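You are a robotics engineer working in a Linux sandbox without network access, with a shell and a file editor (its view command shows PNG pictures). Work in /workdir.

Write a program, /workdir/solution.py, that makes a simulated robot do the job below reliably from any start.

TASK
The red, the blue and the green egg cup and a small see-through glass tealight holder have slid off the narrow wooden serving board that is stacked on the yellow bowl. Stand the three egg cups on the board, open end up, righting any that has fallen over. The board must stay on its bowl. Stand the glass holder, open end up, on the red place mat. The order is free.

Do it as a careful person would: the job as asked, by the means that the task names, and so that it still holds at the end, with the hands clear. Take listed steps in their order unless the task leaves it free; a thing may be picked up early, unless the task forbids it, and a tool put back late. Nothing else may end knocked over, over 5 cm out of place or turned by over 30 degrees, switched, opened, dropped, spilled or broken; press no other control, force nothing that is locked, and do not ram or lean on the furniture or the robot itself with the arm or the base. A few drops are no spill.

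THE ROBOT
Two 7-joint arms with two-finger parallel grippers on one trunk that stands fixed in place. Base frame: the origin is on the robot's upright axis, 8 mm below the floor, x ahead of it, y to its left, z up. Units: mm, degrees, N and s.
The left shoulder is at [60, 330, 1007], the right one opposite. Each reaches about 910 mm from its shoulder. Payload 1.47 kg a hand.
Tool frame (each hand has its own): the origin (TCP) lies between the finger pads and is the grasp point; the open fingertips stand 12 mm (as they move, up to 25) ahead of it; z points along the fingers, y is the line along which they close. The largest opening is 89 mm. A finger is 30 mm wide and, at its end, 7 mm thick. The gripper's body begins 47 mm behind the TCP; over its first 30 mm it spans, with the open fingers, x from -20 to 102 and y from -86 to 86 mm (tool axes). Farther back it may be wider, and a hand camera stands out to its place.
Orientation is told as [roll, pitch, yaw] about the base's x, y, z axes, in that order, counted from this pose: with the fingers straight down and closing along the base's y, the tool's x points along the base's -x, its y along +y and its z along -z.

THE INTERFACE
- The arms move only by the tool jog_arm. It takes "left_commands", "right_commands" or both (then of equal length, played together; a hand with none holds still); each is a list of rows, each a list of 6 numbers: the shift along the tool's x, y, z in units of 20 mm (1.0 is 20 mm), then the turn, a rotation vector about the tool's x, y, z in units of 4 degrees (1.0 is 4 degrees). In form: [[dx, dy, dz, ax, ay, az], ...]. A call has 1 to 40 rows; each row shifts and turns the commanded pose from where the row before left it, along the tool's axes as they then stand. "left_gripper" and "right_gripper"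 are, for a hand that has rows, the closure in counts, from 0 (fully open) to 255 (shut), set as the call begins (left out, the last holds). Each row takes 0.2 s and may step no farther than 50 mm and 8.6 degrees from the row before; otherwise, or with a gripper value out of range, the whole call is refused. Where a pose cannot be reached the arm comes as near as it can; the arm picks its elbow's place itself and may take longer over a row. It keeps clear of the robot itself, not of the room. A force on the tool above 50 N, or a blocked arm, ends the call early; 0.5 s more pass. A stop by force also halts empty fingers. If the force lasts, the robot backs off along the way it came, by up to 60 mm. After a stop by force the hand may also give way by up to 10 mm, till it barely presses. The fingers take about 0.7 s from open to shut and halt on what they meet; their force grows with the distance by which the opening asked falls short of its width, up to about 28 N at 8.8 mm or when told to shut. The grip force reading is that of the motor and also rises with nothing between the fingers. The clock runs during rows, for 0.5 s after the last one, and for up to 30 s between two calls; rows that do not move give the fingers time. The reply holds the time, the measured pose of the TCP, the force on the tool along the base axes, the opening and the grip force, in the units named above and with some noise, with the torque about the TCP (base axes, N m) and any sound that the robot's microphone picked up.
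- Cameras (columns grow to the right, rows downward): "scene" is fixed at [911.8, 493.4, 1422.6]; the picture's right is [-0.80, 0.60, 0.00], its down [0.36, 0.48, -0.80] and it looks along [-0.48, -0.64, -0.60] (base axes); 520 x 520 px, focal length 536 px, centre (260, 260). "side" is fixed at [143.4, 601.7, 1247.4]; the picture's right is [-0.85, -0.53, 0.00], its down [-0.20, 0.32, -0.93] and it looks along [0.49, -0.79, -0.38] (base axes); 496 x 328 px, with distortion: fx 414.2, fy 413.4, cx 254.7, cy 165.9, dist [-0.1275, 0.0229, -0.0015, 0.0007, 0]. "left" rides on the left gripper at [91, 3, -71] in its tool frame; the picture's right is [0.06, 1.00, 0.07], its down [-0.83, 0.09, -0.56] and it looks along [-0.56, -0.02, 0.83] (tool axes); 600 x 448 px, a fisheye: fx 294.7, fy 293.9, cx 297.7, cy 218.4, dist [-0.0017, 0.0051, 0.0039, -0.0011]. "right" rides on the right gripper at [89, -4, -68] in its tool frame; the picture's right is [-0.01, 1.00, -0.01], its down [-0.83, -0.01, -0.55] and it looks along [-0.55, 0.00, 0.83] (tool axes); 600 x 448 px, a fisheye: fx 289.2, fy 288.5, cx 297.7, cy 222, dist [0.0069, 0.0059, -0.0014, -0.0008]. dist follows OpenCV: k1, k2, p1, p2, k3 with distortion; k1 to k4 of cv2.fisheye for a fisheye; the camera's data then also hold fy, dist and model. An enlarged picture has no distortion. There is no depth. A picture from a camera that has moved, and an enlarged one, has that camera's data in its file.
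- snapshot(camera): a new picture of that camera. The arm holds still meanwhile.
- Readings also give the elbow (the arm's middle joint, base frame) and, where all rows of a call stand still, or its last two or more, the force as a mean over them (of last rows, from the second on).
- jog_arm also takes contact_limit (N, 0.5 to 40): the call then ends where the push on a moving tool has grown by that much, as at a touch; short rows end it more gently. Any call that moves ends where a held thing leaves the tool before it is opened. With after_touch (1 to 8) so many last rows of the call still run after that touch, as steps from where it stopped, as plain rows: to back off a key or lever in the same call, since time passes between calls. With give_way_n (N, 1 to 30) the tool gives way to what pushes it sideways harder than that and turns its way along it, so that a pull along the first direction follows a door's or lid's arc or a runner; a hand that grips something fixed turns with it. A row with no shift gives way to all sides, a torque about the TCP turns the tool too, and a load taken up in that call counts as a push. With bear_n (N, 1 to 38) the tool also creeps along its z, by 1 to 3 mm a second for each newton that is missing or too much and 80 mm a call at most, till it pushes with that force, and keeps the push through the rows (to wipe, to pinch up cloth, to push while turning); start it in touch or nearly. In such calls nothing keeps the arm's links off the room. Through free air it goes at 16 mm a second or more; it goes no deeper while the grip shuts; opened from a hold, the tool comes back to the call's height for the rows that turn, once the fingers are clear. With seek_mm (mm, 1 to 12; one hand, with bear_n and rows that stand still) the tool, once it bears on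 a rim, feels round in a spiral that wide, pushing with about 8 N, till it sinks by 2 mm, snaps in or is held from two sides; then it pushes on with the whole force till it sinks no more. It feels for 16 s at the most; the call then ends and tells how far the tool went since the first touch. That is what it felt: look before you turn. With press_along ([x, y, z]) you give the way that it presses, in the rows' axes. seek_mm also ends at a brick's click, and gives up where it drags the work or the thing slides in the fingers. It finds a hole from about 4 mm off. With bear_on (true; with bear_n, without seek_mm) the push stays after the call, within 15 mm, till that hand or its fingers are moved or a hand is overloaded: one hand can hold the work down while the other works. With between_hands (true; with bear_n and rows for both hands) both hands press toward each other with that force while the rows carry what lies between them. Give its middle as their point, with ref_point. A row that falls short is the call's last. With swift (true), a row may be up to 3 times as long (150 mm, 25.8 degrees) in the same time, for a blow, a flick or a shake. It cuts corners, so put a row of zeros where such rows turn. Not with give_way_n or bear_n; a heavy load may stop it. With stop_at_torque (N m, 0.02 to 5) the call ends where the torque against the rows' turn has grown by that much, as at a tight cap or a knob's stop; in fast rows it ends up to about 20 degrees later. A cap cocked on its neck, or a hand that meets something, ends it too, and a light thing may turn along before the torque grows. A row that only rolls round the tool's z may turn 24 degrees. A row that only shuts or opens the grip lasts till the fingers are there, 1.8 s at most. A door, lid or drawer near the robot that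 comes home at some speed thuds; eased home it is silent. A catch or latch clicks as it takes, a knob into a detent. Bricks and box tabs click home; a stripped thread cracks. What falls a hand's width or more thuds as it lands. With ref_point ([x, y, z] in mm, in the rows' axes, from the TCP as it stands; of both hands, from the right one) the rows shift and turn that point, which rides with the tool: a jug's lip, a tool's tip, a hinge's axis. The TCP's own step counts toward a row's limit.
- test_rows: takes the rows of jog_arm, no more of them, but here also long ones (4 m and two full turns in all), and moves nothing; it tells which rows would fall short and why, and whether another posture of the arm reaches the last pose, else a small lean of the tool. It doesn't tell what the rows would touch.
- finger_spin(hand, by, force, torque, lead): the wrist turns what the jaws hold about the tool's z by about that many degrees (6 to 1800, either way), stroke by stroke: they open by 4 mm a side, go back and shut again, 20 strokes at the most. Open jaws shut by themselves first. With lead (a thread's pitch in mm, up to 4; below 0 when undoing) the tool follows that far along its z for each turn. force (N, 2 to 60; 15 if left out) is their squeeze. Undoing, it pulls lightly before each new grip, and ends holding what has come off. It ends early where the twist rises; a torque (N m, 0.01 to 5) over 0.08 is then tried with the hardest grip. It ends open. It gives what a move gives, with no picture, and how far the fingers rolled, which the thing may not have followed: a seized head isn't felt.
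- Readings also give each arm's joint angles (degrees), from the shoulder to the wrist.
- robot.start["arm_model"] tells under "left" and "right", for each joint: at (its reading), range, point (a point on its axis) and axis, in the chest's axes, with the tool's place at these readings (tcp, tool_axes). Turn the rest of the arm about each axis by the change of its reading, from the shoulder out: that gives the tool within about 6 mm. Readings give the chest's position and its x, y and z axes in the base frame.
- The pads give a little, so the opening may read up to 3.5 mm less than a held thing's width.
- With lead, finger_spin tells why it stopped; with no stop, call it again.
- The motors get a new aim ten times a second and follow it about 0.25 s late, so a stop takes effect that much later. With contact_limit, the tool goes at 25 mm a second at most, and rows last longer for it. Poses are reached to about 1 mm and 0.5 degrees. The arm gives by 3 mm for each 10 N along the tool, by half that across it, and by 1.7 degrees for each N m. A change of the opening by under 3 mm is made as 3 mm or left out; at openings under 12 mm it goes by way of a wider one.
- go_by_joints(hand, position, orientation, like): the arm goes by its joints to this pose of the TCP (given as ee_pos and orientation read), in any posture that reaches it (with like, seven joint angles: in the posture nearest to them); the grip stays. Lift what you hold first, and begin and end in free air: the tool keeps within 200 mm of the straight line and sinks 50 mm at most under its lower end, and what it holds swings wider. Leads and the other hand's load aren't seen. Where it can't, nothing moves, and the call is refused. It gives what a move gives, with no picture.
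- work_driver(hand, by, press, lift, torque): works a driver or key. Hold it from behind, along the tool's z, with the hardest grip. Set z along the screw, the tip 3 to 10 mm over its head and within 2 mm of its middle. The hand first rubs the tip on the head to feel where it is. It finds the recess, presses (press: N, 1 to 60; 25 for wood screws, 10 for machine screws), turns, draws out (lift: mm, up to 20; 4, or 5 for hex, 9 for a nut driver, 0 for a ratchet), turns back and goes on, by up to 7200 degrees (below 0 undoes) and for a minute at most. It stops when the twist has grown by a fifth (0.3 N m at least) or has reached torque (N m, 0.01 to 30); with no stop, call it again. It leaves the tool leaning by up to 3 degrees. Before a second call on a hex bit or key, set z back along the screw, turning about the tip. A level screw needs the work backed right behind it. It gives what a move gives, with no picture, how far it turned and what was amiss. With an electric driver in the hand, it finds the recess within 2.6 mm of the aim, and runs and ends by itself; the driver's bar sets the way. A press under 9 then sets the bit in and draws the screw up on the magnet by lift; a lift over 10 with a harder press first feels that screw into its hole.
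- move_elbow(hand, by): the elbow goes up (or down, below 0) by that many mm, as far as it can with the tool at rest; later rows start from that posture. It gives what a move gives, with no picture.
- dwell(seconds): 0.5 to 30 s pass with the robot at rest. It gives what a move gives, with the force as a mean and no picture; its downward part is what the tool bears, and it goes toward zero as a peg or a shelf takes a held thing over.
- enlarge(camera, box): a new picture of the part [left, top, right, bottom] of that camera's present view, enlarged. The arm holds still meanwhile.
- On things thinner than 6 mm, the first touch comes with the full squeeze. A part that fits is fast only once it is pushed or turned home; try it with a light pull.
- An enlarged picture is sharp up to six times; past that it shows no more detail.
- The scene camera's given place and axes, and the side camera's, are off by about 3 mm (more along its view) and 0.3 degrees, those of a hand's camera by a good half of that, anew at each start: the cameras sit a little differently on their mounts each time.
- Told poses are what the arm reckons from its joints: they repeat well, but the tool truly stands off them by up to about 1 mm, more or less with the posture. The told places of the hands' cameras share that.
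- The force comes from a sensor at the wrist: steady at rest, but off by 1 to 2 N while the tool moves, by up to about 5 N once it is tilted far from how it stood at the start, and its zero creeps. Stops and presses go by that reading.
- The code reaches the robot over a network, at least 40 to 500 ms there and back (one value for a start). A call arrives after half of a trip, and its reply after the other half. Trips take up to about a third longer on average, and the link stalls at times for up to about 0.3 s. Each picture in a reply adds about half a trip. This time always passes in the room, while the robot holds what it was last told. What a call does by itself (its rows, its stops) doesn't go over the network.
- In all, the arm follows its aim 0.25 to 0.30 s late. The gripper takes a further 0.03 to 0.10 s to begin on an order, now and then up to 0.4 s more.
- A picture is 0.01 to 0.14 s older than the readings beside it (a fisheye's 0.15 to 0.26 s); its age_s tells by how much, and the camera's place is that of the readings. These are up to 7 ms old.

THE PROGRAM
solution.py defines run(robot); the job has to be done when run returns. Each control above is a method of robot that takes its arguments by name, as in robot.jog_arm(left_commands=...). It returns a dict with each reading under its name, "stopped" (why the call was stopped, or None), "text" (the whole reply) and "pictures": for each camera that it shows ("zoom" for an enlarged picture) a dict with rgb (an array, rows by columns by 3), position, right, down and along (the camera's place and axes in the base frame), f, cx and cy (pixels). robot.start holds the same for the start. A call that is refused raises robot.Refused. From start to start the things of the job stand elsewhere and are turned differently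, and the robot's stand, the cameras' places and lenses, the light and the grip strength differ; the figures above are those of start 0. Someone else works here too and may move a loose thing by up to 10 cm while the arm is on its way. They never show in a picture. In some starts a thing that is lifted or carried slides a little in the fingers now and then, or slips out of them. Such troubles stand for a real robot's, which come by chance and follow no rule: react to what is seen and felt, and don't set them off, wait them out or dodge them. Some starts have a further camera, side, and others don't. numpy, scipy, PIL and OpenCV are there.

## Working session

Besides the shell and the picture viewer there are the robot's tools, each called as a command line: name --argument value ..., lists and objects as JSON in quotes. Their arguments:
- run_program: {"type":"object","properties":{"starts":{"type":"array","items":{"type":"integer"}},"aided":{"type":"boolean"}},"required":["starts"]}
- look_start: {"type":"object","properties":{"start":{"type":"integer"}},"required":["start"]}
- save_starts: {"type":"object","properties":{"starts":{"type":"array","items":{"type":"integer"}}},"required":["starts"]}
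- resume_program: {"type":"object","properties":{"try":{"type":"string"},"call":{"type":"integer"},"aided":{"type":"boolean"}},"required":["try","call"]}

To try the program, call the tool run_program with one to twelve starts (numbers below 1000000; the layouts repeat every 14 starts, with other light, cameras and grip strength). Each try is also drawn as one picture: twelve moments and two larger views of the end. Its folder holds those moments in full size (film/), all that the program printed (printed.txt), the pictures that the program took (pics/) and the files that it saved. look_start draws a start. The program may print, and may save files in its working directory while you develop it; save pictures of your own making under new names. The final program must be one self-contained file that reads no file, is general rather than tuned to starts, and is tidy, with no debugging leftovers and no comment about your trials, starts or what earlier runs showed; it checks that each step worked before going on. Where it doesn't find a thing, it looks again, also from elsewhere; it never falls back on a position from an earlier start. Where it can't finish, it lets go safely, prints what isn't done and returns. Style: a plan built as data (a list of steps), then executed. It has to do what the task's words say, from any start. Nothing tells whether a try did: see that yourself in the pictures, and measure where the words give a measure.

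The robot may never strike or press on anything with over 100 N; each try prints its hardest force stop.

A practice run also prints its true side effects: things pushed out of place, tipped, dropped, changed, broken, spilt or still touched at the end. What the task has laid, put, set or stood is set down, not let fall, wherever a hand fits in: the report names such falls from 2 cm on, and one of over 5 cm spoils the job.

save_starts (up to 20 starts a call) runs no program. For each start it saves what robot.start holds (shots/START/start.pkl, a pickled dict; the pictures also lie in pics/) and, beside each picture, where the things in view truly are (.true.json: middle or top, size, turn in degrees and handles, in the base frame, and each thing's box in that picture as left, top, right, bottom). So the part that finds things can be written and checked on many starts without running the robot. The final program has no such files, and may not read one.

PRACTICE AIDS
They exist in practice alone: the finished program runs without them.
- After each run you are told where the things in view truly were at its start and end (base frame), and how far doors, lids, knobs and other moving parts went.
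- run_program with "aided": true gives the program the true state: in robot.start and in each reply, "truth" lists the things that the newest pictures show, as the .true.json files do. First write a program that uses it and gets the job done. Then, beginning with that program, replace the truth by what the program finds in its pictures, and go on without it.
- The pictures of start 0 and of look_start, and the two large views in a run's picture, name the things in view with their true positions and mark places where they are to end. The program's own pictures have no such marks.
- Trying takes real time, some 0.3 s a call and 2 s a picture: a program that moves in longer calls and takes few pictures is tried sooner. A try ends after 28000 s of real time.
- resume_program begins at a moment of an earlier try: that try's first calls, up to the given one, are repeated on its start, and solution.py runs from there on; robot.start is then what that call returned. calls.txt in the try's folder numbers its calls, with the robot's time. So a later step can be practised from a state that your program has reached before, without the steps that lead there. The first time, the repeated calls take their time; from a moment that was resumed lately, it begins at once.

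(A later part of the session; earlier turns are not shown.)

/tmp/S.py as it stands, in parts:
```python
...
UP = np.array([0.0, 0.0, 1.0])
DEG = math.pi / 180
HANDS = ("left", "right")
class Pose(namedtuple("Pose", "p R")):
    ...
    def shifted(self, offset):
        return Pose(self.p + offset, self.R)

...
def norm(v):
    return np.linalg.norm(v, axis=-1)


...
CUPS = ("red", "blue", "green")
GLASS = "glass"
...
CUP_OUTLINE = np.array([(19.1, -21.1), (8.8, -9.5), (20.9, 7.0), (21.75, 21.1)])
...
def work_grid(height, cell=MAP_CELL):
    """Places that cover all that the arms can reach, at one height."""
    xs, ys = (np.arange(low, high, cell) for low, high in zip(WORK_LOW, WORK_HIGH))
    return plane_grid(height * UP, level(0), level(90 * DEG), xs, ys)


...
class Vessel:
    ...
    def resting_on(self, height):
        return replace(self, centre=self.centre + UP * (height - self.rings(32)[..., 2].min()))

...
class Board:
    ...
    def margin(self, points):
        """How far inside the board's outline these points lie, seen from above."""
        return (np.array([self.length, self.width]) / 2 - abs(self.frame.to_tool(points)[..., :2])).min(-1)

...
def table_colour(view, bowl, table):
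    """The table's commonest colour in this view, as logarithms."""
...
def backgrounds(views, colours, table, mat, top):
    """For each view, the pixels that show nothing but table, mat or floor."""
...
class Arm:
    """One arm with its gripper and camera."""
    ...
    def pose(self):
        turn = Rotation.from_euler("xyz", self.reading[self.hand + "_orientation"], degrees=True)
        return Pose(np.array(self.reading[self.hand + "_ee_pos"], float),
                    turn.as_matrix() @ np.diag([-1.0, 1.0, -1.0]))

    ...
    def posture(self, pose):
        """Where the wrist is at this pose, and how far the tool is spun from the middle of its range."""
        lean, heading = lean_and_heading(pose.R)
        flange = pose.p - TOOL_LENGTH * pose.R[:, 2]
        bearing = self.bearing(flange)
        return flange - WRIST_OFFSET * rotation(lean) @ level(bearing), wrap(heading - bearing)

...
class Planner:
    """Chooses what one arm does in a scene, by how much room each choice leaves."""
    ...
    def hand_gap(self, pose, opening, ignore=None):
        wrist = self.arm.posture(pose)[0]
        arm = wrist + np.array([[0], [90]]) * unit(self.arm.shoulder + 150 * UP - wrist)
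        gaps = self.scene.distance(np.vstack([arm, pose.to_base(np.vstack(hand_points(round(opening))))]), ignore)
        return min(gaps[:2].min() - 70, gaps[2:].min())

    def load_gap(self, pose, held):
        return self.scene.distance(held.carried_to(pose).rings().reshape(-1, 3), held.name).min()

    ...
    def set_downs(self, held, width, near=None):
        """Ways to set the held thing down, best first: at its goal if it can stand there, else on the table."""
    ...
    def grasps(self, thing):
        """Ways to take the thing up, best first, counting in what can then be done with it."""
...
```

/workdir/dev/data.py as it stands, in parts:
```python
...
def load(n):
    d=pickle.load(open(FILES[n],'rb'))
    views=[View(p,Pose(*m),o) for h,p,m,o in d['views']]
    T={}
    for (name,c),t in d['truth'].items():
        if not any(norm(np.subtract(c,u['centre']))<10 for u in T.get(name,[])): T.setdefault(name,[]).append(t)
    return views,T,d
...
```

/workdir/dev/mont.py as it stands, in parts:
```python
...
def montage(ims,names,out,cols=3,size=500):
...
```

```bash
cd /workdir && cat src/60_plan.py; cat dev/data.py dev/eval_plan.py dev/eval_scene.py dev/collect.py
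```

```text
# ---------------------------------------------------------------- choosing grips and paths

# A grasp or a set-down: the tool's pose, the opening that clears the thing, the offsets that lead the
# empty and the laden hand away from that pose, the thing in the tool frame, and its width in the grip.
Grip = namedtuple("Grip", "pose opening empty_way laden_way held width")

STAND_OFF = 70.0
LEAST_GAP = 2.0
FLOOR_GAP = 3.0
TILTS = np.array([0, 10, -10, 20, -20, 30, -28, -35, 40, 52, 60, 65, 69]) * DEG
GRIP_SPOTS = np.array(list(itertools.product(np.arange(-24, 25, 2.0), np.arange(-6, 41, 2.0))))
BOARD_SLOTS = {-55: 0.0, 0: 0.6, 55: 1.2, -28: 5.0, 28: 5.0, -68: 6.0, 68: 6.0}
DETOURS = {0: 6.0, 86.5: 11.0, -86.5: 11.0, 180: 18.0}


def tilted(heading, tilt, roll=0.0):
    """Tool axes with the camera toward heading and the fingers tilted toward it."""
    return rotation(roll * level(heading)) @ tool_axes(-tilt * level(heading + 90 * DEG), heading)


def hand_depth(axes, opening):
    """How far the hand reaches below its TCP."""
    return -min((points @ axes[2]).min() for points in hand_points(round(opening)))


def crowding(gap):
    return 8 * math.exp((LEAST_GAP - gap) / 4) if gap >= LEAST_GAP else math.inf


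def cheapest(options, evaluate):
    """Yield (cost, result) in rising order, evaluating no more of the (base cost, option) pairs than needed."""
    ready = []
    for base, option in sorted((o for o in options if o[0] < math.inf), key=lambda o: o[0]) + [(math.inf, None)]:
        ready.sort(key=lambda entry: -entry[0])
        while ready and ready[-1][0] <= base + 0.2:
            yield ready.pop()
        if option is not None:
            extra, result = evaluate(*option)
            if extra < math.inf:
                ready.append((base + extra, result))


def holds(thing, axes, floor):
    """Good ways to have the thing between the pads with the tool so turned: (cost, held, width)."""
    axis = thing.axis @ axes
    endwise = abs(axis[1]) > 0.7
    aligned = unit(axis * ((0, 1, 0) if endwise else (1, 0, 1)))
    tip = fingertip(2 * thing.radius)

    def depth_in_pad(offsets):
        x, z = np.moveaxis(GRIP_SPOTS[:, None] + offsets, 2, 0)
        return np.minimum(PAD_HALF_WIDTH - abs(x), np.minimum(tip - z, z - tip + PAD_LENGTH))

    if endwise:
        purchase = np.minimum(depth_in_pad(circle(thing.radius - 3)[:, :2]).max(1), depth_in_pad(0.0)[:, 0] + 12)
        widths = np.full(len(GRIP_SPOTS), 2 * thing.half_height)
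    else:
        heights = np.linspace(-thing.half_height, thing.half_height, 22)
        radii = np.interp(heights, thing.outline[:, 1], thing.outline[:, 0])
        depths = depth_in_pad(heights[:, None] * aligned[::2])
        widest = np.where(depths > -3, radii, 0).max(1)
        purchase = np.where(radii > widest[:, None] - 0.9, depths, -1).max(1)
        on_foot = widest < thing.radius - 1
        purchase[on_foot] = np.where(widest[on_foot] == radii[0], np.minimum(depths[on_foot, 0], 7), -1)
        widths = 2 * widest
    rise = -GRIP_SPOTS @ axes[2, ::2]
    spare = thing.centre[2] + rise - hand_depth(axes, 2 * thing.radius) - floor
    back = GRIP_SPOTS[:, 1] + ((thing.rings() - thing.centre) @ axes[:, 2]).min()
    cost = (0.35 * np.maximum(0, 10 - purchase) + 0.03 * norm(GRIP_SPOTS - (0, 8)) + 0.25 * np.maximum(0, 7 - spare)
            + 1.5 * (angle_between(axis, aligned) / (15 * DEG)) ** 2)
    cost[(purchase < 3) | (spare < FLOOR_GAP) | (back < max(-38, tip - 30 - thing.radius))] = math.inf
    shallow = cost - 0.25 * GRIP_SPOTS[:, 1]
    return [(cost[i], replace(thing, centre=np.insert(GRIP_SPOTS[i], 1, 0), axis=aligned), widths[i])
            for i in {cost.argmin(), shallow.argmin(), (shallow + 0.6 * rise).argmin()} if cost[i] < math.inf]


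def resting_tilts(held):
    """The tool tilts at which the held thing can be set down, each with the thing's own tilt in degrees."""
    if abs(held.axis[1]) > 0.7:
        return [(0.0, 86.5), (20 * DEG, 86.5)]
    upright = math.atan2(held.axis[0], -held.axis[2])
    options = [(wrap(upright + lean * DEG), lean) for lean in DETOURS]
    return [(tilt, lean) for tilt, lean in options if -42 * DEG < tilt < 73 * DEG]


class Planner:
    """Chooses what one arm does in a scene, by how much room each choice leaves."""

    def __init__(self, scene, arm, name=None):
        self.scene, self.arm, self.name = scene, arm, name

    def hand_gap(self, pose, opening, ignore=None):
        wrist = self.arm.posture(pose)[0]
        arm = wrist + np.array([[0], [90]]) * unit(self.arm.shoulder + 150 * UP - wrist)
        gaps = self.scene.distance(np.vstack([arm, pose.to_base(np.vstack(hand_points(round(opening))))]), ignore)
        return min(gaps[:2].min() - 70, gaps[2:].min())

    def load_gap(self, pose, held):
        return self.scene.distance(held.carried_to(pose).rings().reshape(-1, 3), held.name).min()

    def route(self, start, end, opening, held=None):
        """Waypoints of the lowest path to end that keeps its distance, or None."""
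        def gaps(pose):
            low = pose.p[2] - hand_depth(pose.R, opening)
            if held is None:
                return np.array([self.hand_gap(pose, opening), low - self.scene.table])
            low = min(low, held.carried_to(pose).rings()[..., 2].min())
            return np.array([min(self.hand_gap(pose, opening, held.name), self.load_gap(pose, held)),
                             low - self.scene.table])

        needed = np.min([gaps(start) - 3, gaps(end) - 3, (26, 18)], 0)
        for height in self.scene.table + np.array([0, 110, 150, 190, 240, 300, 370]):
            raised = [pose.shifted(UP * (height - pose.p[2])) for pose in (start, end) if pose.p[2] < height]
            if all((gaps(pose) >= needed).all() for pose in self.arm.trace([start, *raised, end], 20, 10 * DEG)):
                return raised + [end]
        return None

    def room_for(self, pose, held, width, laden_ways):
        """The cost of opening the fingers at this pose and of coming and going, and the Grip that does it."""
        cost, opening = min((crowding(self.hand_gap(pose, opening, self.name)) + extra, opening)
                            for opening, extra in ((min(width + 19, FULL_OPENING), 0.0), (width + 11, 1.0)))
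        if cost == math.inf:
            return cost, None

        def best_way(ways, gap_at):
            def evaluate(way):
                stops = self.arm.trace([pose] + [pose.shifted(offset) for offset in way], 12, 1)
                return crowding(min(gap_at(stop) for stop in stops)), way
            return next(cheapest([(0.3 * i, (way,)) for i, way in enumerate(ways)], evaluate), (math.inf, None))

        back, closing = -pose.R[:, 2], pose.R[:, 1]
        ways = [[STAND_OFF * unit(d - closing * (d @ closing))] for d in (back, UP, back * (1, 1, 0.3))]
        empty_cost, empty = best_way(ways, lambda stop: self.hand_gap(stop, opening, self.name))
        if empty is None:
            return math.inf, None
        allowance = max(0.0, 9 - self.load_gap(pose, held))
        laden_cost, laden = best_way(laden_ways + ways, lambda stop: min(self.hand_gap(stop, width, self.name),
                                                                         self.load_gap(stop, held) + allowance))
        return max(cost, empty_cost) + laden_cost / 2, Grip(pose, opening, empty, laden, held, width)

    @cached_property
    def free_spots(self):
        """Roomy places on the bare table, in easy reach, for setting a thing down to grip it anew."""
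        scene = self.scene
        grid = work_grid(scene.table + 25, 15.0)
        room = np.minimum(scene.distance(grid, self.name), scene.distance(grid + 55 * UP, self.name))
        inside = read_map(scene.top, grid)
        score = (np.minimum(room, 160) / 25 + np.minimum(inside, 130) / 20
                 - abs(norm((grid - self.arm.shoulder)[..., :2]) - 520) / 50 - norm(grid - scene.board.top) / 200)
        return [p - 25 * UP for p, _ in peaks((score + 20) * (room > 60) * (inside > 60), grid, 2, 80)]

    @cached_property
    def goals(self):
        """Where the thing is to stand, each place with a cost. Cups stand over the bowl, where the board can't tip."""
        scene, board = self.scene, self.scene.board
        if self.name == GLASS:
            grid = work_grid(scene.table + MAT_THICKNESS)
            score = np.minimum(scene.mat, 150) - 0.5 * np.maximum(norm((grid - self.arm.shoulder)[..., :2]), 600)
            middle = grid[scene.mat > 0.9 * scene.mat.max()].mean(0)
            score = (score + 500 - 0.1 * norm(grid - middle)) * (scene.mat > 70)
            return [(place, 1.0 * i) for i, (place, _) in enumerate(peaks(score, grid, 3, 60))]
        along = level(board.heading) * np.sign(level(board.heading) @ (0, self.arm.side, 0))
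        middle = board.top + along * ((scene.bowl.centre - board.top) @ along)
        return [(middle + along * offset, cost) for offset, cost in BOARD_SLOTS.items()]

    def set_downs(self, held, width, near=None):
        """Ways to set the held thing down, best first: at its goal if it can stand there, else on the table."""
        options = []
        for tilt, lean in resting_tilts(held):
            places = [(spot, DETOURS[lean] + 0.5 * i) for i, spot in enumerate(self.free_spots)]
            places += self.goals if lean == 0 else []
            rest = held.carried_to(Pose(np.zeros(3), tilted(0.0, tilt)))
            height = -rest.rings(32)[..., 2].min()
            if height < hand_depth(tilted(0.0, tilt), width) + 1:
                continue
            for heading in self.scene.board.heading + np.arange(0, 360, 15) * DEG:
                axes = tilted(heading, tilt)
                for place, cost in places:
                    pose = Pose(place - (axes @ held.centre) * (1, 1, 0) + height * UP, axes)
                    cost += self.arm.strain(pose) + 1.5 * (axes @ held.axis @ level(self.arm.bearing(place))) ** 2
                    cost += 0.5 * (tilt / (45 * DEG)) ** 2
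                    if near is not None and cost < math.inf:
                        cost += 0.15 * abs(self.arm.posture(pose)[1] - self.arm.posture(near)[1])
                    options.append((cost, (pose,)))

        def evaluate(pose):
            others = [t for t in self.scene.things.values() if t.name != self.name]
            rings = held.carried_to(pose).rings().reshape(-1, 3)
            if any(other.distance(rings).min() < 5 for other in others):
                return math.inf, None
            return self.room_for(pose, held, width, [[30 * UP]])

        return cheapest(options, evaluate)

    def grasps(self, thing):
        """Ways to take the thing up, best first, counting in what can then be done with it."""
        floor = self.scene.floor_under(thing) or thing.rings()[..., 2].min()
        if abs(thing.axis[2]) > 0.99:
            turns = [(heading, 0.0) for heading in np.arange(0, 360, 10) * DEG]
        else:
            sides = (0, 90, 180, 270) if abs(thing.axis[2]) < 0.2 else (0, 180)
            turns = [(heading_of(thing.axis) + (side + skew) * DEG, roll * DEG)
                     for side in sides for skew in (0, -14, 14) for roll in (0, -12, 12, -24, 24)]
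        options = []
        for (heading, roll), tilt in itertools.product(turns, TILTS):
            axes = tilted(heading, tilt, roll)
            if self.arm.strain(Pose(thing.centre - 20 * axes[:, 2], axes)) == math.inf:
                continue
            for cost, held, width in holds(thing, axes, floor):
                pose = Pose(thing.centre - axes @ held.centre, axes)
                later = min((DETOURS[lean] if lean else 0.0 for _, lean in resting_tilts(held)), default=math.inf)
                cost += self.arm.strain(pose) + 0.7 * (tilt / (45 * DEG)) ** 2 + (roll / (24 * DEG)) ** 2
                options.append((cost + later, (pose, held, width, later)))
        around = circle(1.0, count=16)
        room = self.scene.distance(thing.centre + 30 * around + thing.half_height * UP, self.name)
        aside = around[room.argmax()]
        laden_ways = [[35 * UP], [6 * UP + 12 * aside, 10 * UP + 45 * aside, 35 * UP + 55 * aside]]
        outlooks = {}

        def evaluate(pose, held, width, later):
            cost, grip = self.room_for(pose, held, width, laden_ways)
            if cost == math.inf:
                return cost, None
            key = (*(held.centre / 6).round(), *(held.axis * 12).round())
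            if key not in outlooks:
                outlooks[key] = next(self.set_downs(held, width), (math.inf, None))[0]
            return cost + outlooks[key] - later, grip

        return cheapest(options, evaluate)

    def viewpoints(self, thing, earlier):
        """Poses that show the thing from another side than the earlier views did, best first."""
        here, options = self.arm.pose, []
        for rise, heading in itertools.product(np.array([25, 40, 55, 70]) * DEG, np.arange(0, 360, 30) * DEG):
            toward = level(heading) * math.cos(rise) + UP * math.sin(rise)
            apart = min((angle_between(toward, view.position - thing.centre) for view in earlier), default=math.pi)
            cost = 6 * max(0.0, 55 * DEG - apart) + 2 * abs(rise - (70 if thing.name == GLASS else 50) * DEG)
            for roll in np.arange(-135, 180, 45) * DEG:
                pose = self.arm.aim(thing.centre + 290 * toward, thing.centre, roll)
                effort = (norm(pose.p - here.p) / 400 + norm(pose.R - here.R).sum() / 4
                          + 0.8 * angle_between(pose.R[:, 2], -UP) ** 2)
                if pose.R[2, 2] < -0.35:
                    options.append((cost + effort + self.arm.strain(pose), (pose,)))

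        def evaluate(pose):
            hidden = self.scene.hidden(thing.rings(8).reshape(-1, 3), pose.to_base(self.arm.camera.p)).mean()
            low = pose.p[2] - hand_depth(pose.R, FULL_OPENING) - self.scene.table
            return 8 * hidden + crowding(min(self.hand_gap(pose, FULL_OPENING), low - 40) - 30), pose

        return cheapest(options, evaluate)


import sys,glob,pickle,re,time,types
sys.path.insert(0,'/workdir/dev')
from mont import montage
S=types.ModuleType('S'); sys.modules['S']=S
_src=''.join(open(f).read() for f in sorted(glob.glob('/workdir/src/*.py')))
open('/tmp/S.py','w').write(_src)
exec(compile(_src,'/tmp/S.py','exec'),S.__dict__)
globals().update({k:v for k,v in S.__dict__.items() if not k.startswith('__')})
FILES={int(re.search(r'start(\d+)',f).group(1)):f for f in sorted(glob.glob('/workdir/runs/*/survey.pkl'))}
def load(n):
    d=pickle.load(open(FILES[n],'rb'))
    views=[View(p,Pose(*m),o) for h,p,m,o in d['views']]
    T={}
    for (name,c),t in d['truth'].items():
        if not any(norm(np.subtract(c,u['centre']))<10 for u in T.get(name,[])): T.setdefault(name,[]).append(t)
    return views,T,d
def save(im,f): cv2.imwrite(f,np.ascontiguousarray(im[:,:,::-1]) if im.ndim==3 else im)
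import sys; sys.path.insert(0,'dev')
from data import *
np.set_printoptions(precision=0,suppress=True,linewidth=200,floatmode='fixed')
scenes=pickle.load(open('/tmp/scenes.pkl','rb'))
def desc(pl,g):
    lean,h=lean_and_heading(g.pose.R); R=g.pose.R
    return 'h%.0f t%.0f r%.0f spin%.0f gap%.1f op%.0f'%(h/DEG,math.atan2(R[2,0],-R[2,2])/DEG,math.asin(R[2,1])/DEG,pl.arm.posture(g.pose)[1]/DEG,pl.hand_gap(g.pose,g.opening,pl.name),g.opening-g.width)
for n in (list(map(int,sys.argv[1:])) or sorted(scenes)):
    sc=scenes[n]; robot=types.SimpleNamespace(start=pickle.load(open(f'shots/{n}/start.pkl','rb')))
    arms={h:Arm(robot,h) for h in HANDS}
    for nm in CUPS: sc.things[nm]=replace(sc.things[nm],outline=CUP_OUTLINE).resting_on(sc.table)
    for nm in (GLASS,'green','blue','red') if n!=6 else (GLASS,'red','green','blue'):
        for k in range(4):
            if sc.in_place(nm): break
            t=time.time(); pl=Planner(sc,arms['right' if nm==GLASS else 'left'],nm)
            c,g=next(pl.grasps(sc.things[nm]),(None,None))
            if g is None: print(n,nm,'NO GRASP'); break
            c2,p=next(pl.set_downs(g.held,g.width,g.pose))
            r=pl.route(g.pose.shifted(g.laden_way[-1]),p.pose.shifted(p.laden_way[-1]),g.width,g.held)
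            t0=sc.things[nm].tilt; sc.things[nm]=th=g.held.carried_to(p.pose)
            if c>4 or t0>0.1 or not r: print(n,nm,'%.0f>%.0f'%(t0/DEG,th.tilt/DEG),'c%.1f'%c,desc(pl,g),g.held.centre[::2],'END' if abs(g.held.axis[1])>.7 else 'w%.0f'%g.width,'=> c%.1f'%c2,desc(pl,p),th.centre,r and round(r[0].p[2]-sc.table),'%.0fs'%(time.time()-t),flush=True)
import sys; sys.path.insert(0,'dev')
from data import *
np.set_printoptions(precision=0,suppress=True,linewidth=200,floatmode='fixed')
out={}
for n in (list(map(int,sys.argv[1:])) or sorted(FILES)):
    views,T,d=load(n); t0=time.time(); tz=T['tealight holder'][0]['foot_top_z'][0]
    sc=read_scene(views[2:],tz); out[n]=sc
    s='bowl %s '%(sc.bowl.centre-T['enamel bowl'][0]['centre'])[:2] if 'enamel bowl' in T else ''
    for nm in (GLASS,)+CUPS:
        th=sc.things.get(nm)
        if th is None: s+='| %s MISSING '%nm; continue
        t=min(T['tealight holder' if nm==GLASS else 'egg cup'],key=lambda t:norm(th.centre-t['centre']))
        s+='| %s %.1f %.0f/%d D%+.1f '%(nm[:2],norm(th.centre-t['centre']),th.tilt/DEG,t['tilt'],2*th.radius-t['size'][0])
    print(n,s,'%.0fs'%(time.time()-t0),flush=True)
if len(sys.argv)==1: pickle.dump(out,open('/tmp/scenes.pkl','wb'))
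import pickle
def run(robot):
    arms={h:Arm(robot,h) for h in HANDS}
    out={'views':[],'zooms':[],'truth':{}}
    def note(r):
        for t in r.get('truth',[]): out['truth'][(t['name'],tuple(t['centre']))]=t
    def keep(a):
        r=robot.snapshot(camera=a.hand); note(r); out['views'].append((a.hand,r['pictures'][a.hand],tuple(a.camera),a.opening))
        return View(r['pictures'][a.hand],a.camera,a.opening)
    note(robot.start)
    for a in arms.values(): keep(a)
    for h in ('right','left'):
        a=arms[h]
        for eye,tg in [((480,170,1190),(520,150,750)),((740,140,1180),(680,120,750)),((760,440,1180),(660,330,750)),((480,540,1180),(520,400,750))]:
            m=np.array([1,a.side,1.]); pose=a.aim(eye*m,tg*m)
            ok=a.can_follow([pose])
            try: a.move([pose],step=45)
            except Setback as e: print(e)
            v=keep(a)
            if robot.start['left_ee_pos'][0]==375.7: print(h,np.round(pose.p),ok,round(a.strain(pose),2),np.round(np.degrees(a.posture(pose)[1])),a.reading[h+'_joint angles'],a.reading[h+'_elbow'])
            for (n,c),t in list(out['truth'].items()):
                if (n=='egg cup' and h=='left') or (n=='tealight holder' and h=='right' and eye[1]<500):
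                    c=np.array(c); px=v.project(c); r=v.focal[0]*60/norm(c-v.position)
                    if not (r<px[0]<600-r and r<px[1]<448-r): continue
                    try: z=robot.enlarge(camera=h,box=[int(px[0]-r),int(px[1]-r),int(px[0]+r),int(px[1]+r)])
                    except robot.Refused as e: print(px,e); continue
                    out['zooms'].append((n,tuple(c),z['pictures']['zoom'],tuple(a.camera),a.opening))
    pickle.dump(out,open('survey.pkl','wb'))
```

View /workdir/start0/pics/000_scene.png

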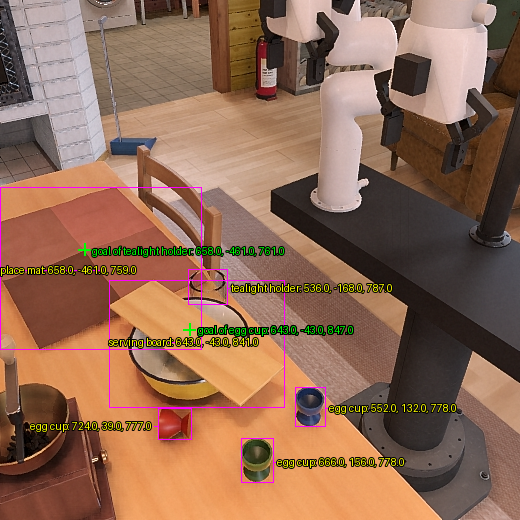

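```bash
cd /workdir && ls /tmp/scenes.pkl; ls runs; ls runs/*start2 | head -30; cat > dev/build.sh <<'E'
#!/bin/sh
cd /workdir && cat src/*.py "$@" | python3 -c "import sys; open('solution.py','w').write(sys.stdin.read().rstrip()+'\n')" && python3 -m py_compile solution.py && rm -rf __pycache__
E
chmod +x dev/build.sh; python3 -c "import pyflakes" ; cat dev/mont.py
```

```text
/tmp/scenes.pkl
002_start0
003_start0
004_start0
004_start12
005_start0
006_start10
006_start11
006_start12
006_start13
006_start15
006_start2
006_start3
006_start4
006_start5
006_start6
006_start7
006_start9
calls.txt
film
film.png
pics
printed.txt
solution.py
survey.pkl
import pickle,sys,cv2,numpy as np
def montage(ims,names,out,cols=3,size=500):
    T=[]
    for im,n in zip(ims,names):
        h,w=im.shape[:2]; s=size/max(h,w); t=np.zeros((size,size,3),np.uint8)
        r=cv2.resize(im[:,:,::-1],(int(w*s),int(h*s)),interpolation=cv2.INTER_AREA); t[:r.shape[0],:r.shape[1]]=r
        cv2.putText(t,str(n),(4,16),0,0.5,(0,255,0),1); T.append((t,r.shape[0]))
    H=max(h for _,h in T); T=[t[:H] for t,_ in T]
    while len(T)%cols: T.append(np.zeros_like(T[0]))
    cv2.imwrite(out,np.vstack([np.hstack(T[i:i+cols]) for i in range(0,len(T),cols)]))
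if __name__=='__main__':
    P=pickle.load(open(sys.argv[1],'rb')); names=sys.argv[5:]
    montage([P[n]['rgb'] for n in names],names,sys.argv[2],int(sys.argv[3]),int(sys.argv[4]))Traceback (most recent call last):
  File "<string>", line 1, in <module>
    import pyflakes
ModuleNotFoundError: No module named 'pyflakes'
```

```bash
cd /workdir && cat > /tmp/dbg.py <<'E'
import sys; sys.path.insert(0,'dev')
from data import *
np.set_printoptions(precision=1,suppress=True,linewidth=200,floatmode='fixed')
scenes=pickle.load(open('/tmp/scenes.pkl','rb'))
ims=[];names=[]
for n in sorted(scenes):
    sc=scenes[n]
    g=work_grid(sc.table)
    im=np.zeros(sc.clutter.shape+(3,),np.uint8)
    im[sc.top>0]=(60,60,60); im[sc.mat>0]=(110,50,50)
    c=cv2.applyColorMap(np.uint8(np.clip(sc.clutter,0,255)),cv2.COLORMAP_JET)[...,::-1]
    im[sc.clutter>0]=c[sc.clutter>0]
    im[norm((g-sc.bowl.centre)[...,:2])<90]=(200,200,0); im[sc.board.margin(g)>0]=(230,180,100)
    for t in sc.things.values(): im[norm((g-t.centre)[...,:2])<t.radius]={'red':(255,0,0),'green':(0,255,0),'blue':(80,80,255),'glass':(255,255,255)}[t.name]
    ims.append(cv2.resize(im[::-1,::-1],None,fx=2,fy=2,interpolation=0)); names.append(n)
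    print(n,sc.things['glass'].centre,sc.bowl.centre,round(sc.board.heading/DEG),sc.board.top-sc.bowl.centre)
montage(ims,names,'view/maps.png',3,540)
E
python3 /tmp/dbg.py
```

```text
0 [ 536.9 -166.6  787.0] [645.1 -43.3 798.5] 101 [-0.8  1.3 46.1]
2 [ 520.4 -134.2  769.0] [634.8  14.7 780.5] 93 [ 2.7 -1.6 46.1]
3 [ 563.9 -109.0  781.0] [690.4  15.1 792.5] 93 [-4.4  2.2 46.1]
4 [ 503.2 -117.4  785.0] [611.9  28.2 796.5] 76 [-0.5 -2.7 46.1]
5 [ 469.2 -221.8  783.0] [599.3 -98.1 794.5] 96 [ 3.6 -4.2 46.1]
6 [570.8 -78.0 770.0] [671.6  66.0 781.5] 67 [-4.9 -1.0 46.1]
7 [ 466.6 -182.2  783.0] [592.6 -88.9 794.5] 108 [ 0.6 -4.3 46.1]
9 [ 553.7 -100.8  783.0] [598.2  34.3 794.5] 121 [-1.0  5.4 46.1]
10 [ 562.1 -185.3  788.0] [687.6 -34.6 799.5] 89 [-1.4  2.5 46.1]
11 [ 566.2 -130.2  788.0] [674.8  15.9 799.5] 90 [ 2.8 -1.0 46.1]
12 [456.3 -40.7 786.0] [595.3 -30.8 797.5] 80 [ 4.8  3.1 46.1]
13 [ 517.5 -143.6  785.0] [632.2 -37.4 796.5] 78 [-0.9 -1.3 46.1]
15 [521.7 -92.3 782.0] [622.1  74.2 793.5] 107 [-4.9 -0.4 46.1]
```

View /workdir/view/maps.png

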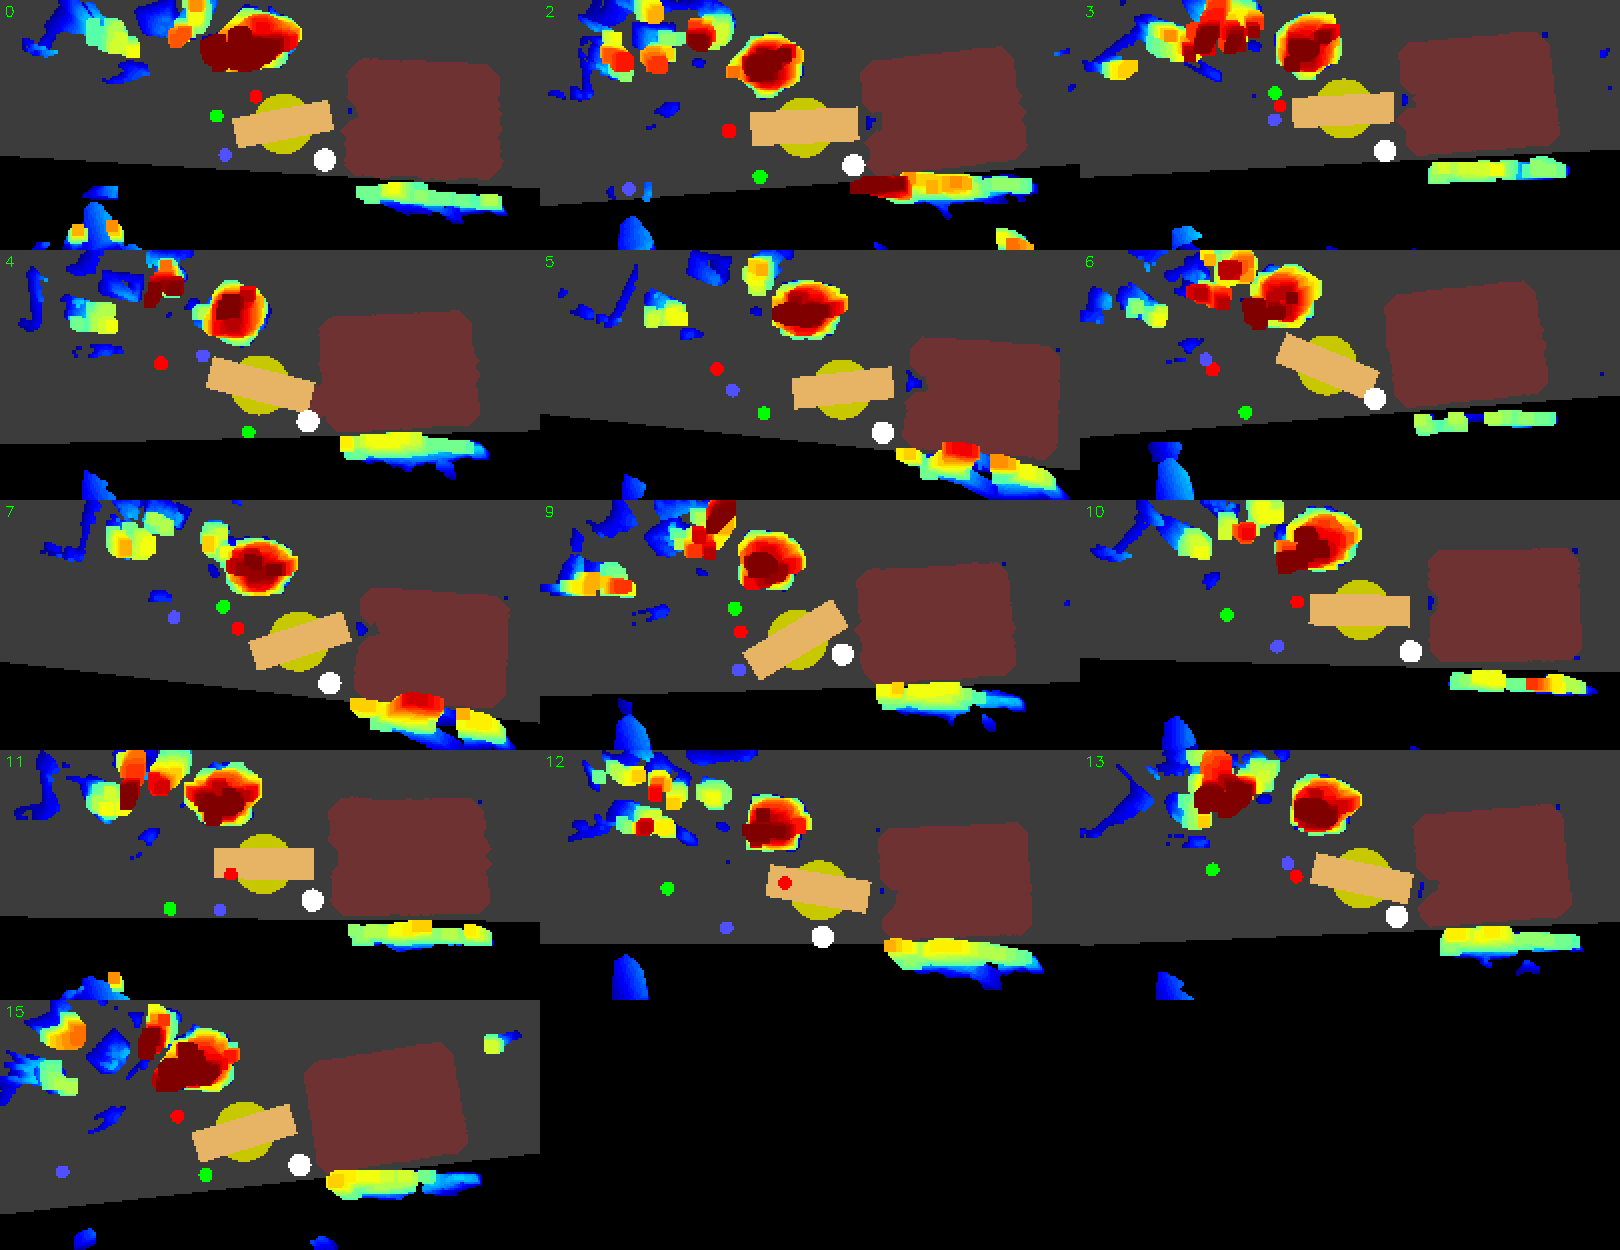

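```bash
cd /workdir && cat > /tmp/dbg.py <<'E'
import sys; sys.path.insert(0,'dev')
from data import *
scenes=pickle.load(open('/tmp/scenes.pkl','rb'))
n=int(sys.argv[1]); views,T,d=load(n); sc=scenes[n]; views=views[2:]
colours=[table_colour(v,sc.bowl.centre,sc.table) for v in views]
pl=list(backgrounds(views,colours,sc.table,sc.mat,sc.top))
ims=[v.rgb for v in views[:4]]+[np.uint8(v.rgb*0.6+np.where((p==0)[...,None],(0,0,100),0)) for v,p in list(zip(views,pl))[:5]]
montage(ims,range(9),'view/a.png',3,520)
E
python3 /tmp/dbg.py 2
```

```text
(no output)
```

View /workdir/view/a.png

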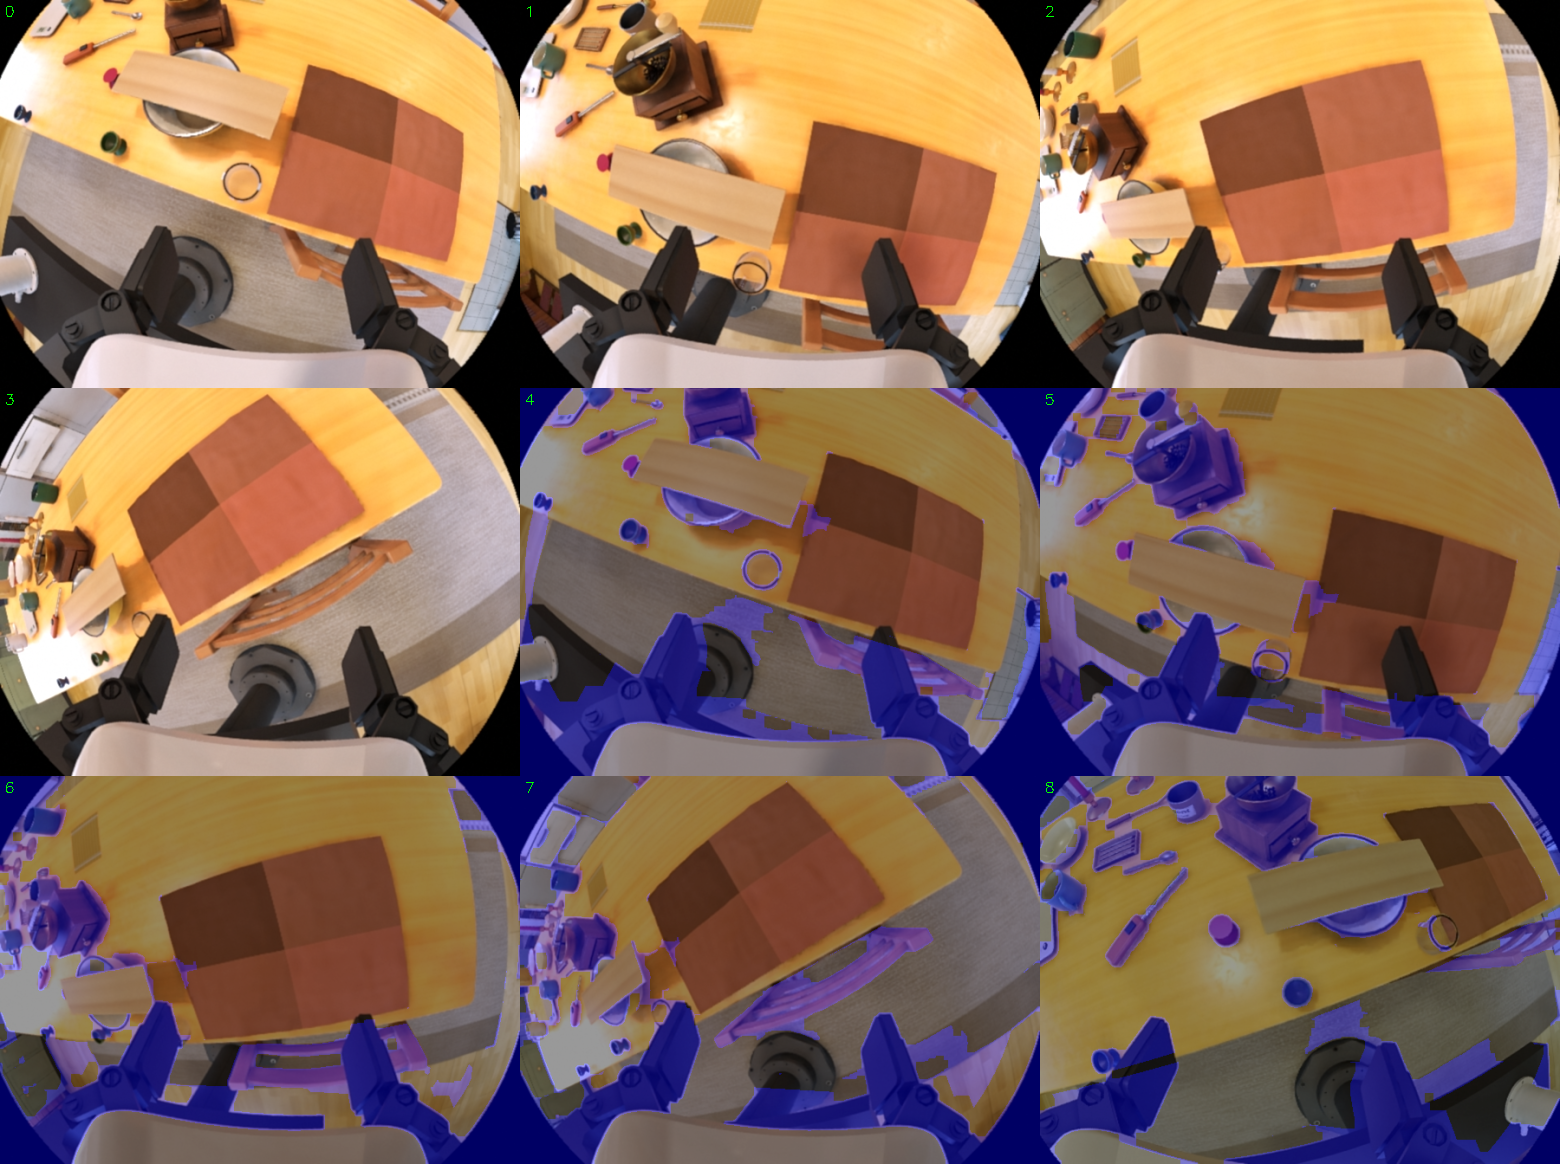

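```bash
cd /workdir && cat > /tmp/dbg.py <<'E'
import sys; sys.path.insert(0,'dev')
from data import *
np.set_printoptions(precision=1,suppress=True,linewidth=200,floatmode='fixed')
scenes=pickle.load(open('/tmp/scenes.pkl','rb'))
for n,sc in sorted(scenes.items()):
    m=(sc.top<20)&(sc.clutter>100)&(work_grid(0)[...,1]<0); print(n,np.percentile(sc.clutter[m]/1.3,[30,50,70,90]),end=';')
print()
for n in range(20):
    r=types.SimpleNamespace(start=pickle.load(open(f'shots/{n}/start.pkl','rb')))
    print([ (round(Arm(r,h).posture(Arm(r,h).pose)[1]/DEG), r.start[h+'_joint angles'][6]) for h in HANDS],end=' ')
print()
for n,nm in ((10,'red'),(12,GLASS),(12,'red')):
    sc=scenes[n]; robot=types.SimpleNamespace(start=pickle.load(open(f'shots/{n}/start.pkl','rb')))
    arms={h:Arm(robot,h) for h in HANDS}
    for k in CUPS: sc.things[k]=replace(sc.things[k],outline=CUP_OUTLINE).resting_on(sc.table)
    pl=Planner(sc,arms['right' if nm==GLASS else 'left'],nm)
    c,g=next(pl.grasps(sc.things[nm])); c2,p=next(pl.set_downs(g.held,g.width,g.pose))
    a,b=g.pose.shifted(g.laden_way[-1]),p.pose.shifted(p.laden_way[-1])
    print(n,nm,g.laden_way,a.p,b.p)
    for q in (a,b): print(np.array([(pl.hand_gap(q.shifted(UP*z),g.width,nm),pl.load_gap(q.shifted(UP*z),g.held)) for z in range(0,140,20)]).T)
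E
python3 /tmp/dbg.py; grep -h -o '"name": "[^"]*"' shots/*/pics/*.true.json | sort | uniq -c | sort -rn | head -20
```

```text
0 [ 96.0  96.0 102.0 114.0];2 [102.0 132.0 144.0 216.0];3 [ 96.0 102.0 108.0 114.0];4 [ 96.0 108.0 114.0 120.0];5 [108.0 120.0 132.0 144.0];6 [ 96.0 102.0 102.0 108.0];7 [114.0 126.0 132.0 156.0];9 [102.0 114.0 120.0 120.0];10 [102.0 114.0 120.0 144.0];11 [102.0 108.0 114.0 126.0];12 [102.0 108.0 120.0 126.0];13 [ 96.0 102.0 114.0 126.0];15 [102.0 114.0 120.0 126.0];
[(-145, -140.9), (150, -138.0)] [(-159, -137.1), (146, -140.2)] [(-153, -143.8), (151, -150.3)] [(-161, -131.3), (148, -139.1)] [(-153, -144.4), (146, -141.2)] [(-147, -142.7), (169, -145.4)] [(-153, -136.5), (141, -141.5)] [(141, 139.6), (149, -138.7)] [(-163, -158.9), (147, -140.1)] [(-157, -135.5), (145, -141.6)] [(137, 138.0), (148, -140.1)] [(-147, -142.5), (146, -140.1)] [(-154, -138.8), (145, -140.6)] [(-148, -142.1), (159, -132.6)] [(-147, -137.6), (165, -141.5)] [(-153, -143.7), (141, -141.1)] [(-168, -154.1), (143, -141.8)] [(-154, -144.6), (163, -137.8)] [(-150, -144.2), (147, -141.0)] [(-148, -142.4), (153, -139.2)] 
10 red [array([ 0.0,  0.0, 35.0])] [706.2 178.9 828.8] [672.6 -92.6 922.3]
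[[29.3 28.6 29.3 29.3 29.3 29.3 29.3]
 [15.8 11.3 12.1 18.0 32.8 51.2 65.8]]
[[ 25.1  25.7  41.1  60.7  80.4 100.1 119.9]
 [ 25.0  25.2  25.1  42.1  61.5  81.0 100.7]]
12 glass [array([ 0.0,  0.0, 35.0])] [455.0 -41.2 828.9] [ 622.7 -461.4  825.4]
[[25.4 26.9 31.0 40.7 52.5 65.8 80.4]
 [19.6 21.2 15.5 24.0 33.7 45.9 59.7]]
[[ 79.1  89.0  89.0  89.0  89.0  89.0  89.0]
 [140.2 140.2 140.2 140.2 140.2 140.2 141.5]]
12 red [array([12.1, 68.5,  8.0])] [631.9 152.6 791.1] [573.4 610.3 820.2]
[[14.0 14.7  2.3  6.4 13.6 19.0 22.6]
 [30.8 10.8  3.6 -1.1  1.4 21.4 41.4]]
[[ 72.5  85.5  91.8  91.8  91.8  91.8  91.8]
 [138.7 142.6 148.0 155.3 164.2 174.4 180.0]]
    240 "name": "egg cup"
     80 "name": "tealight holder"
     80 "name": "serving board"
     80 "name": "place mat"
     64 "name": "enamel bowl"
      4 "name": "coffee mill crank"
```

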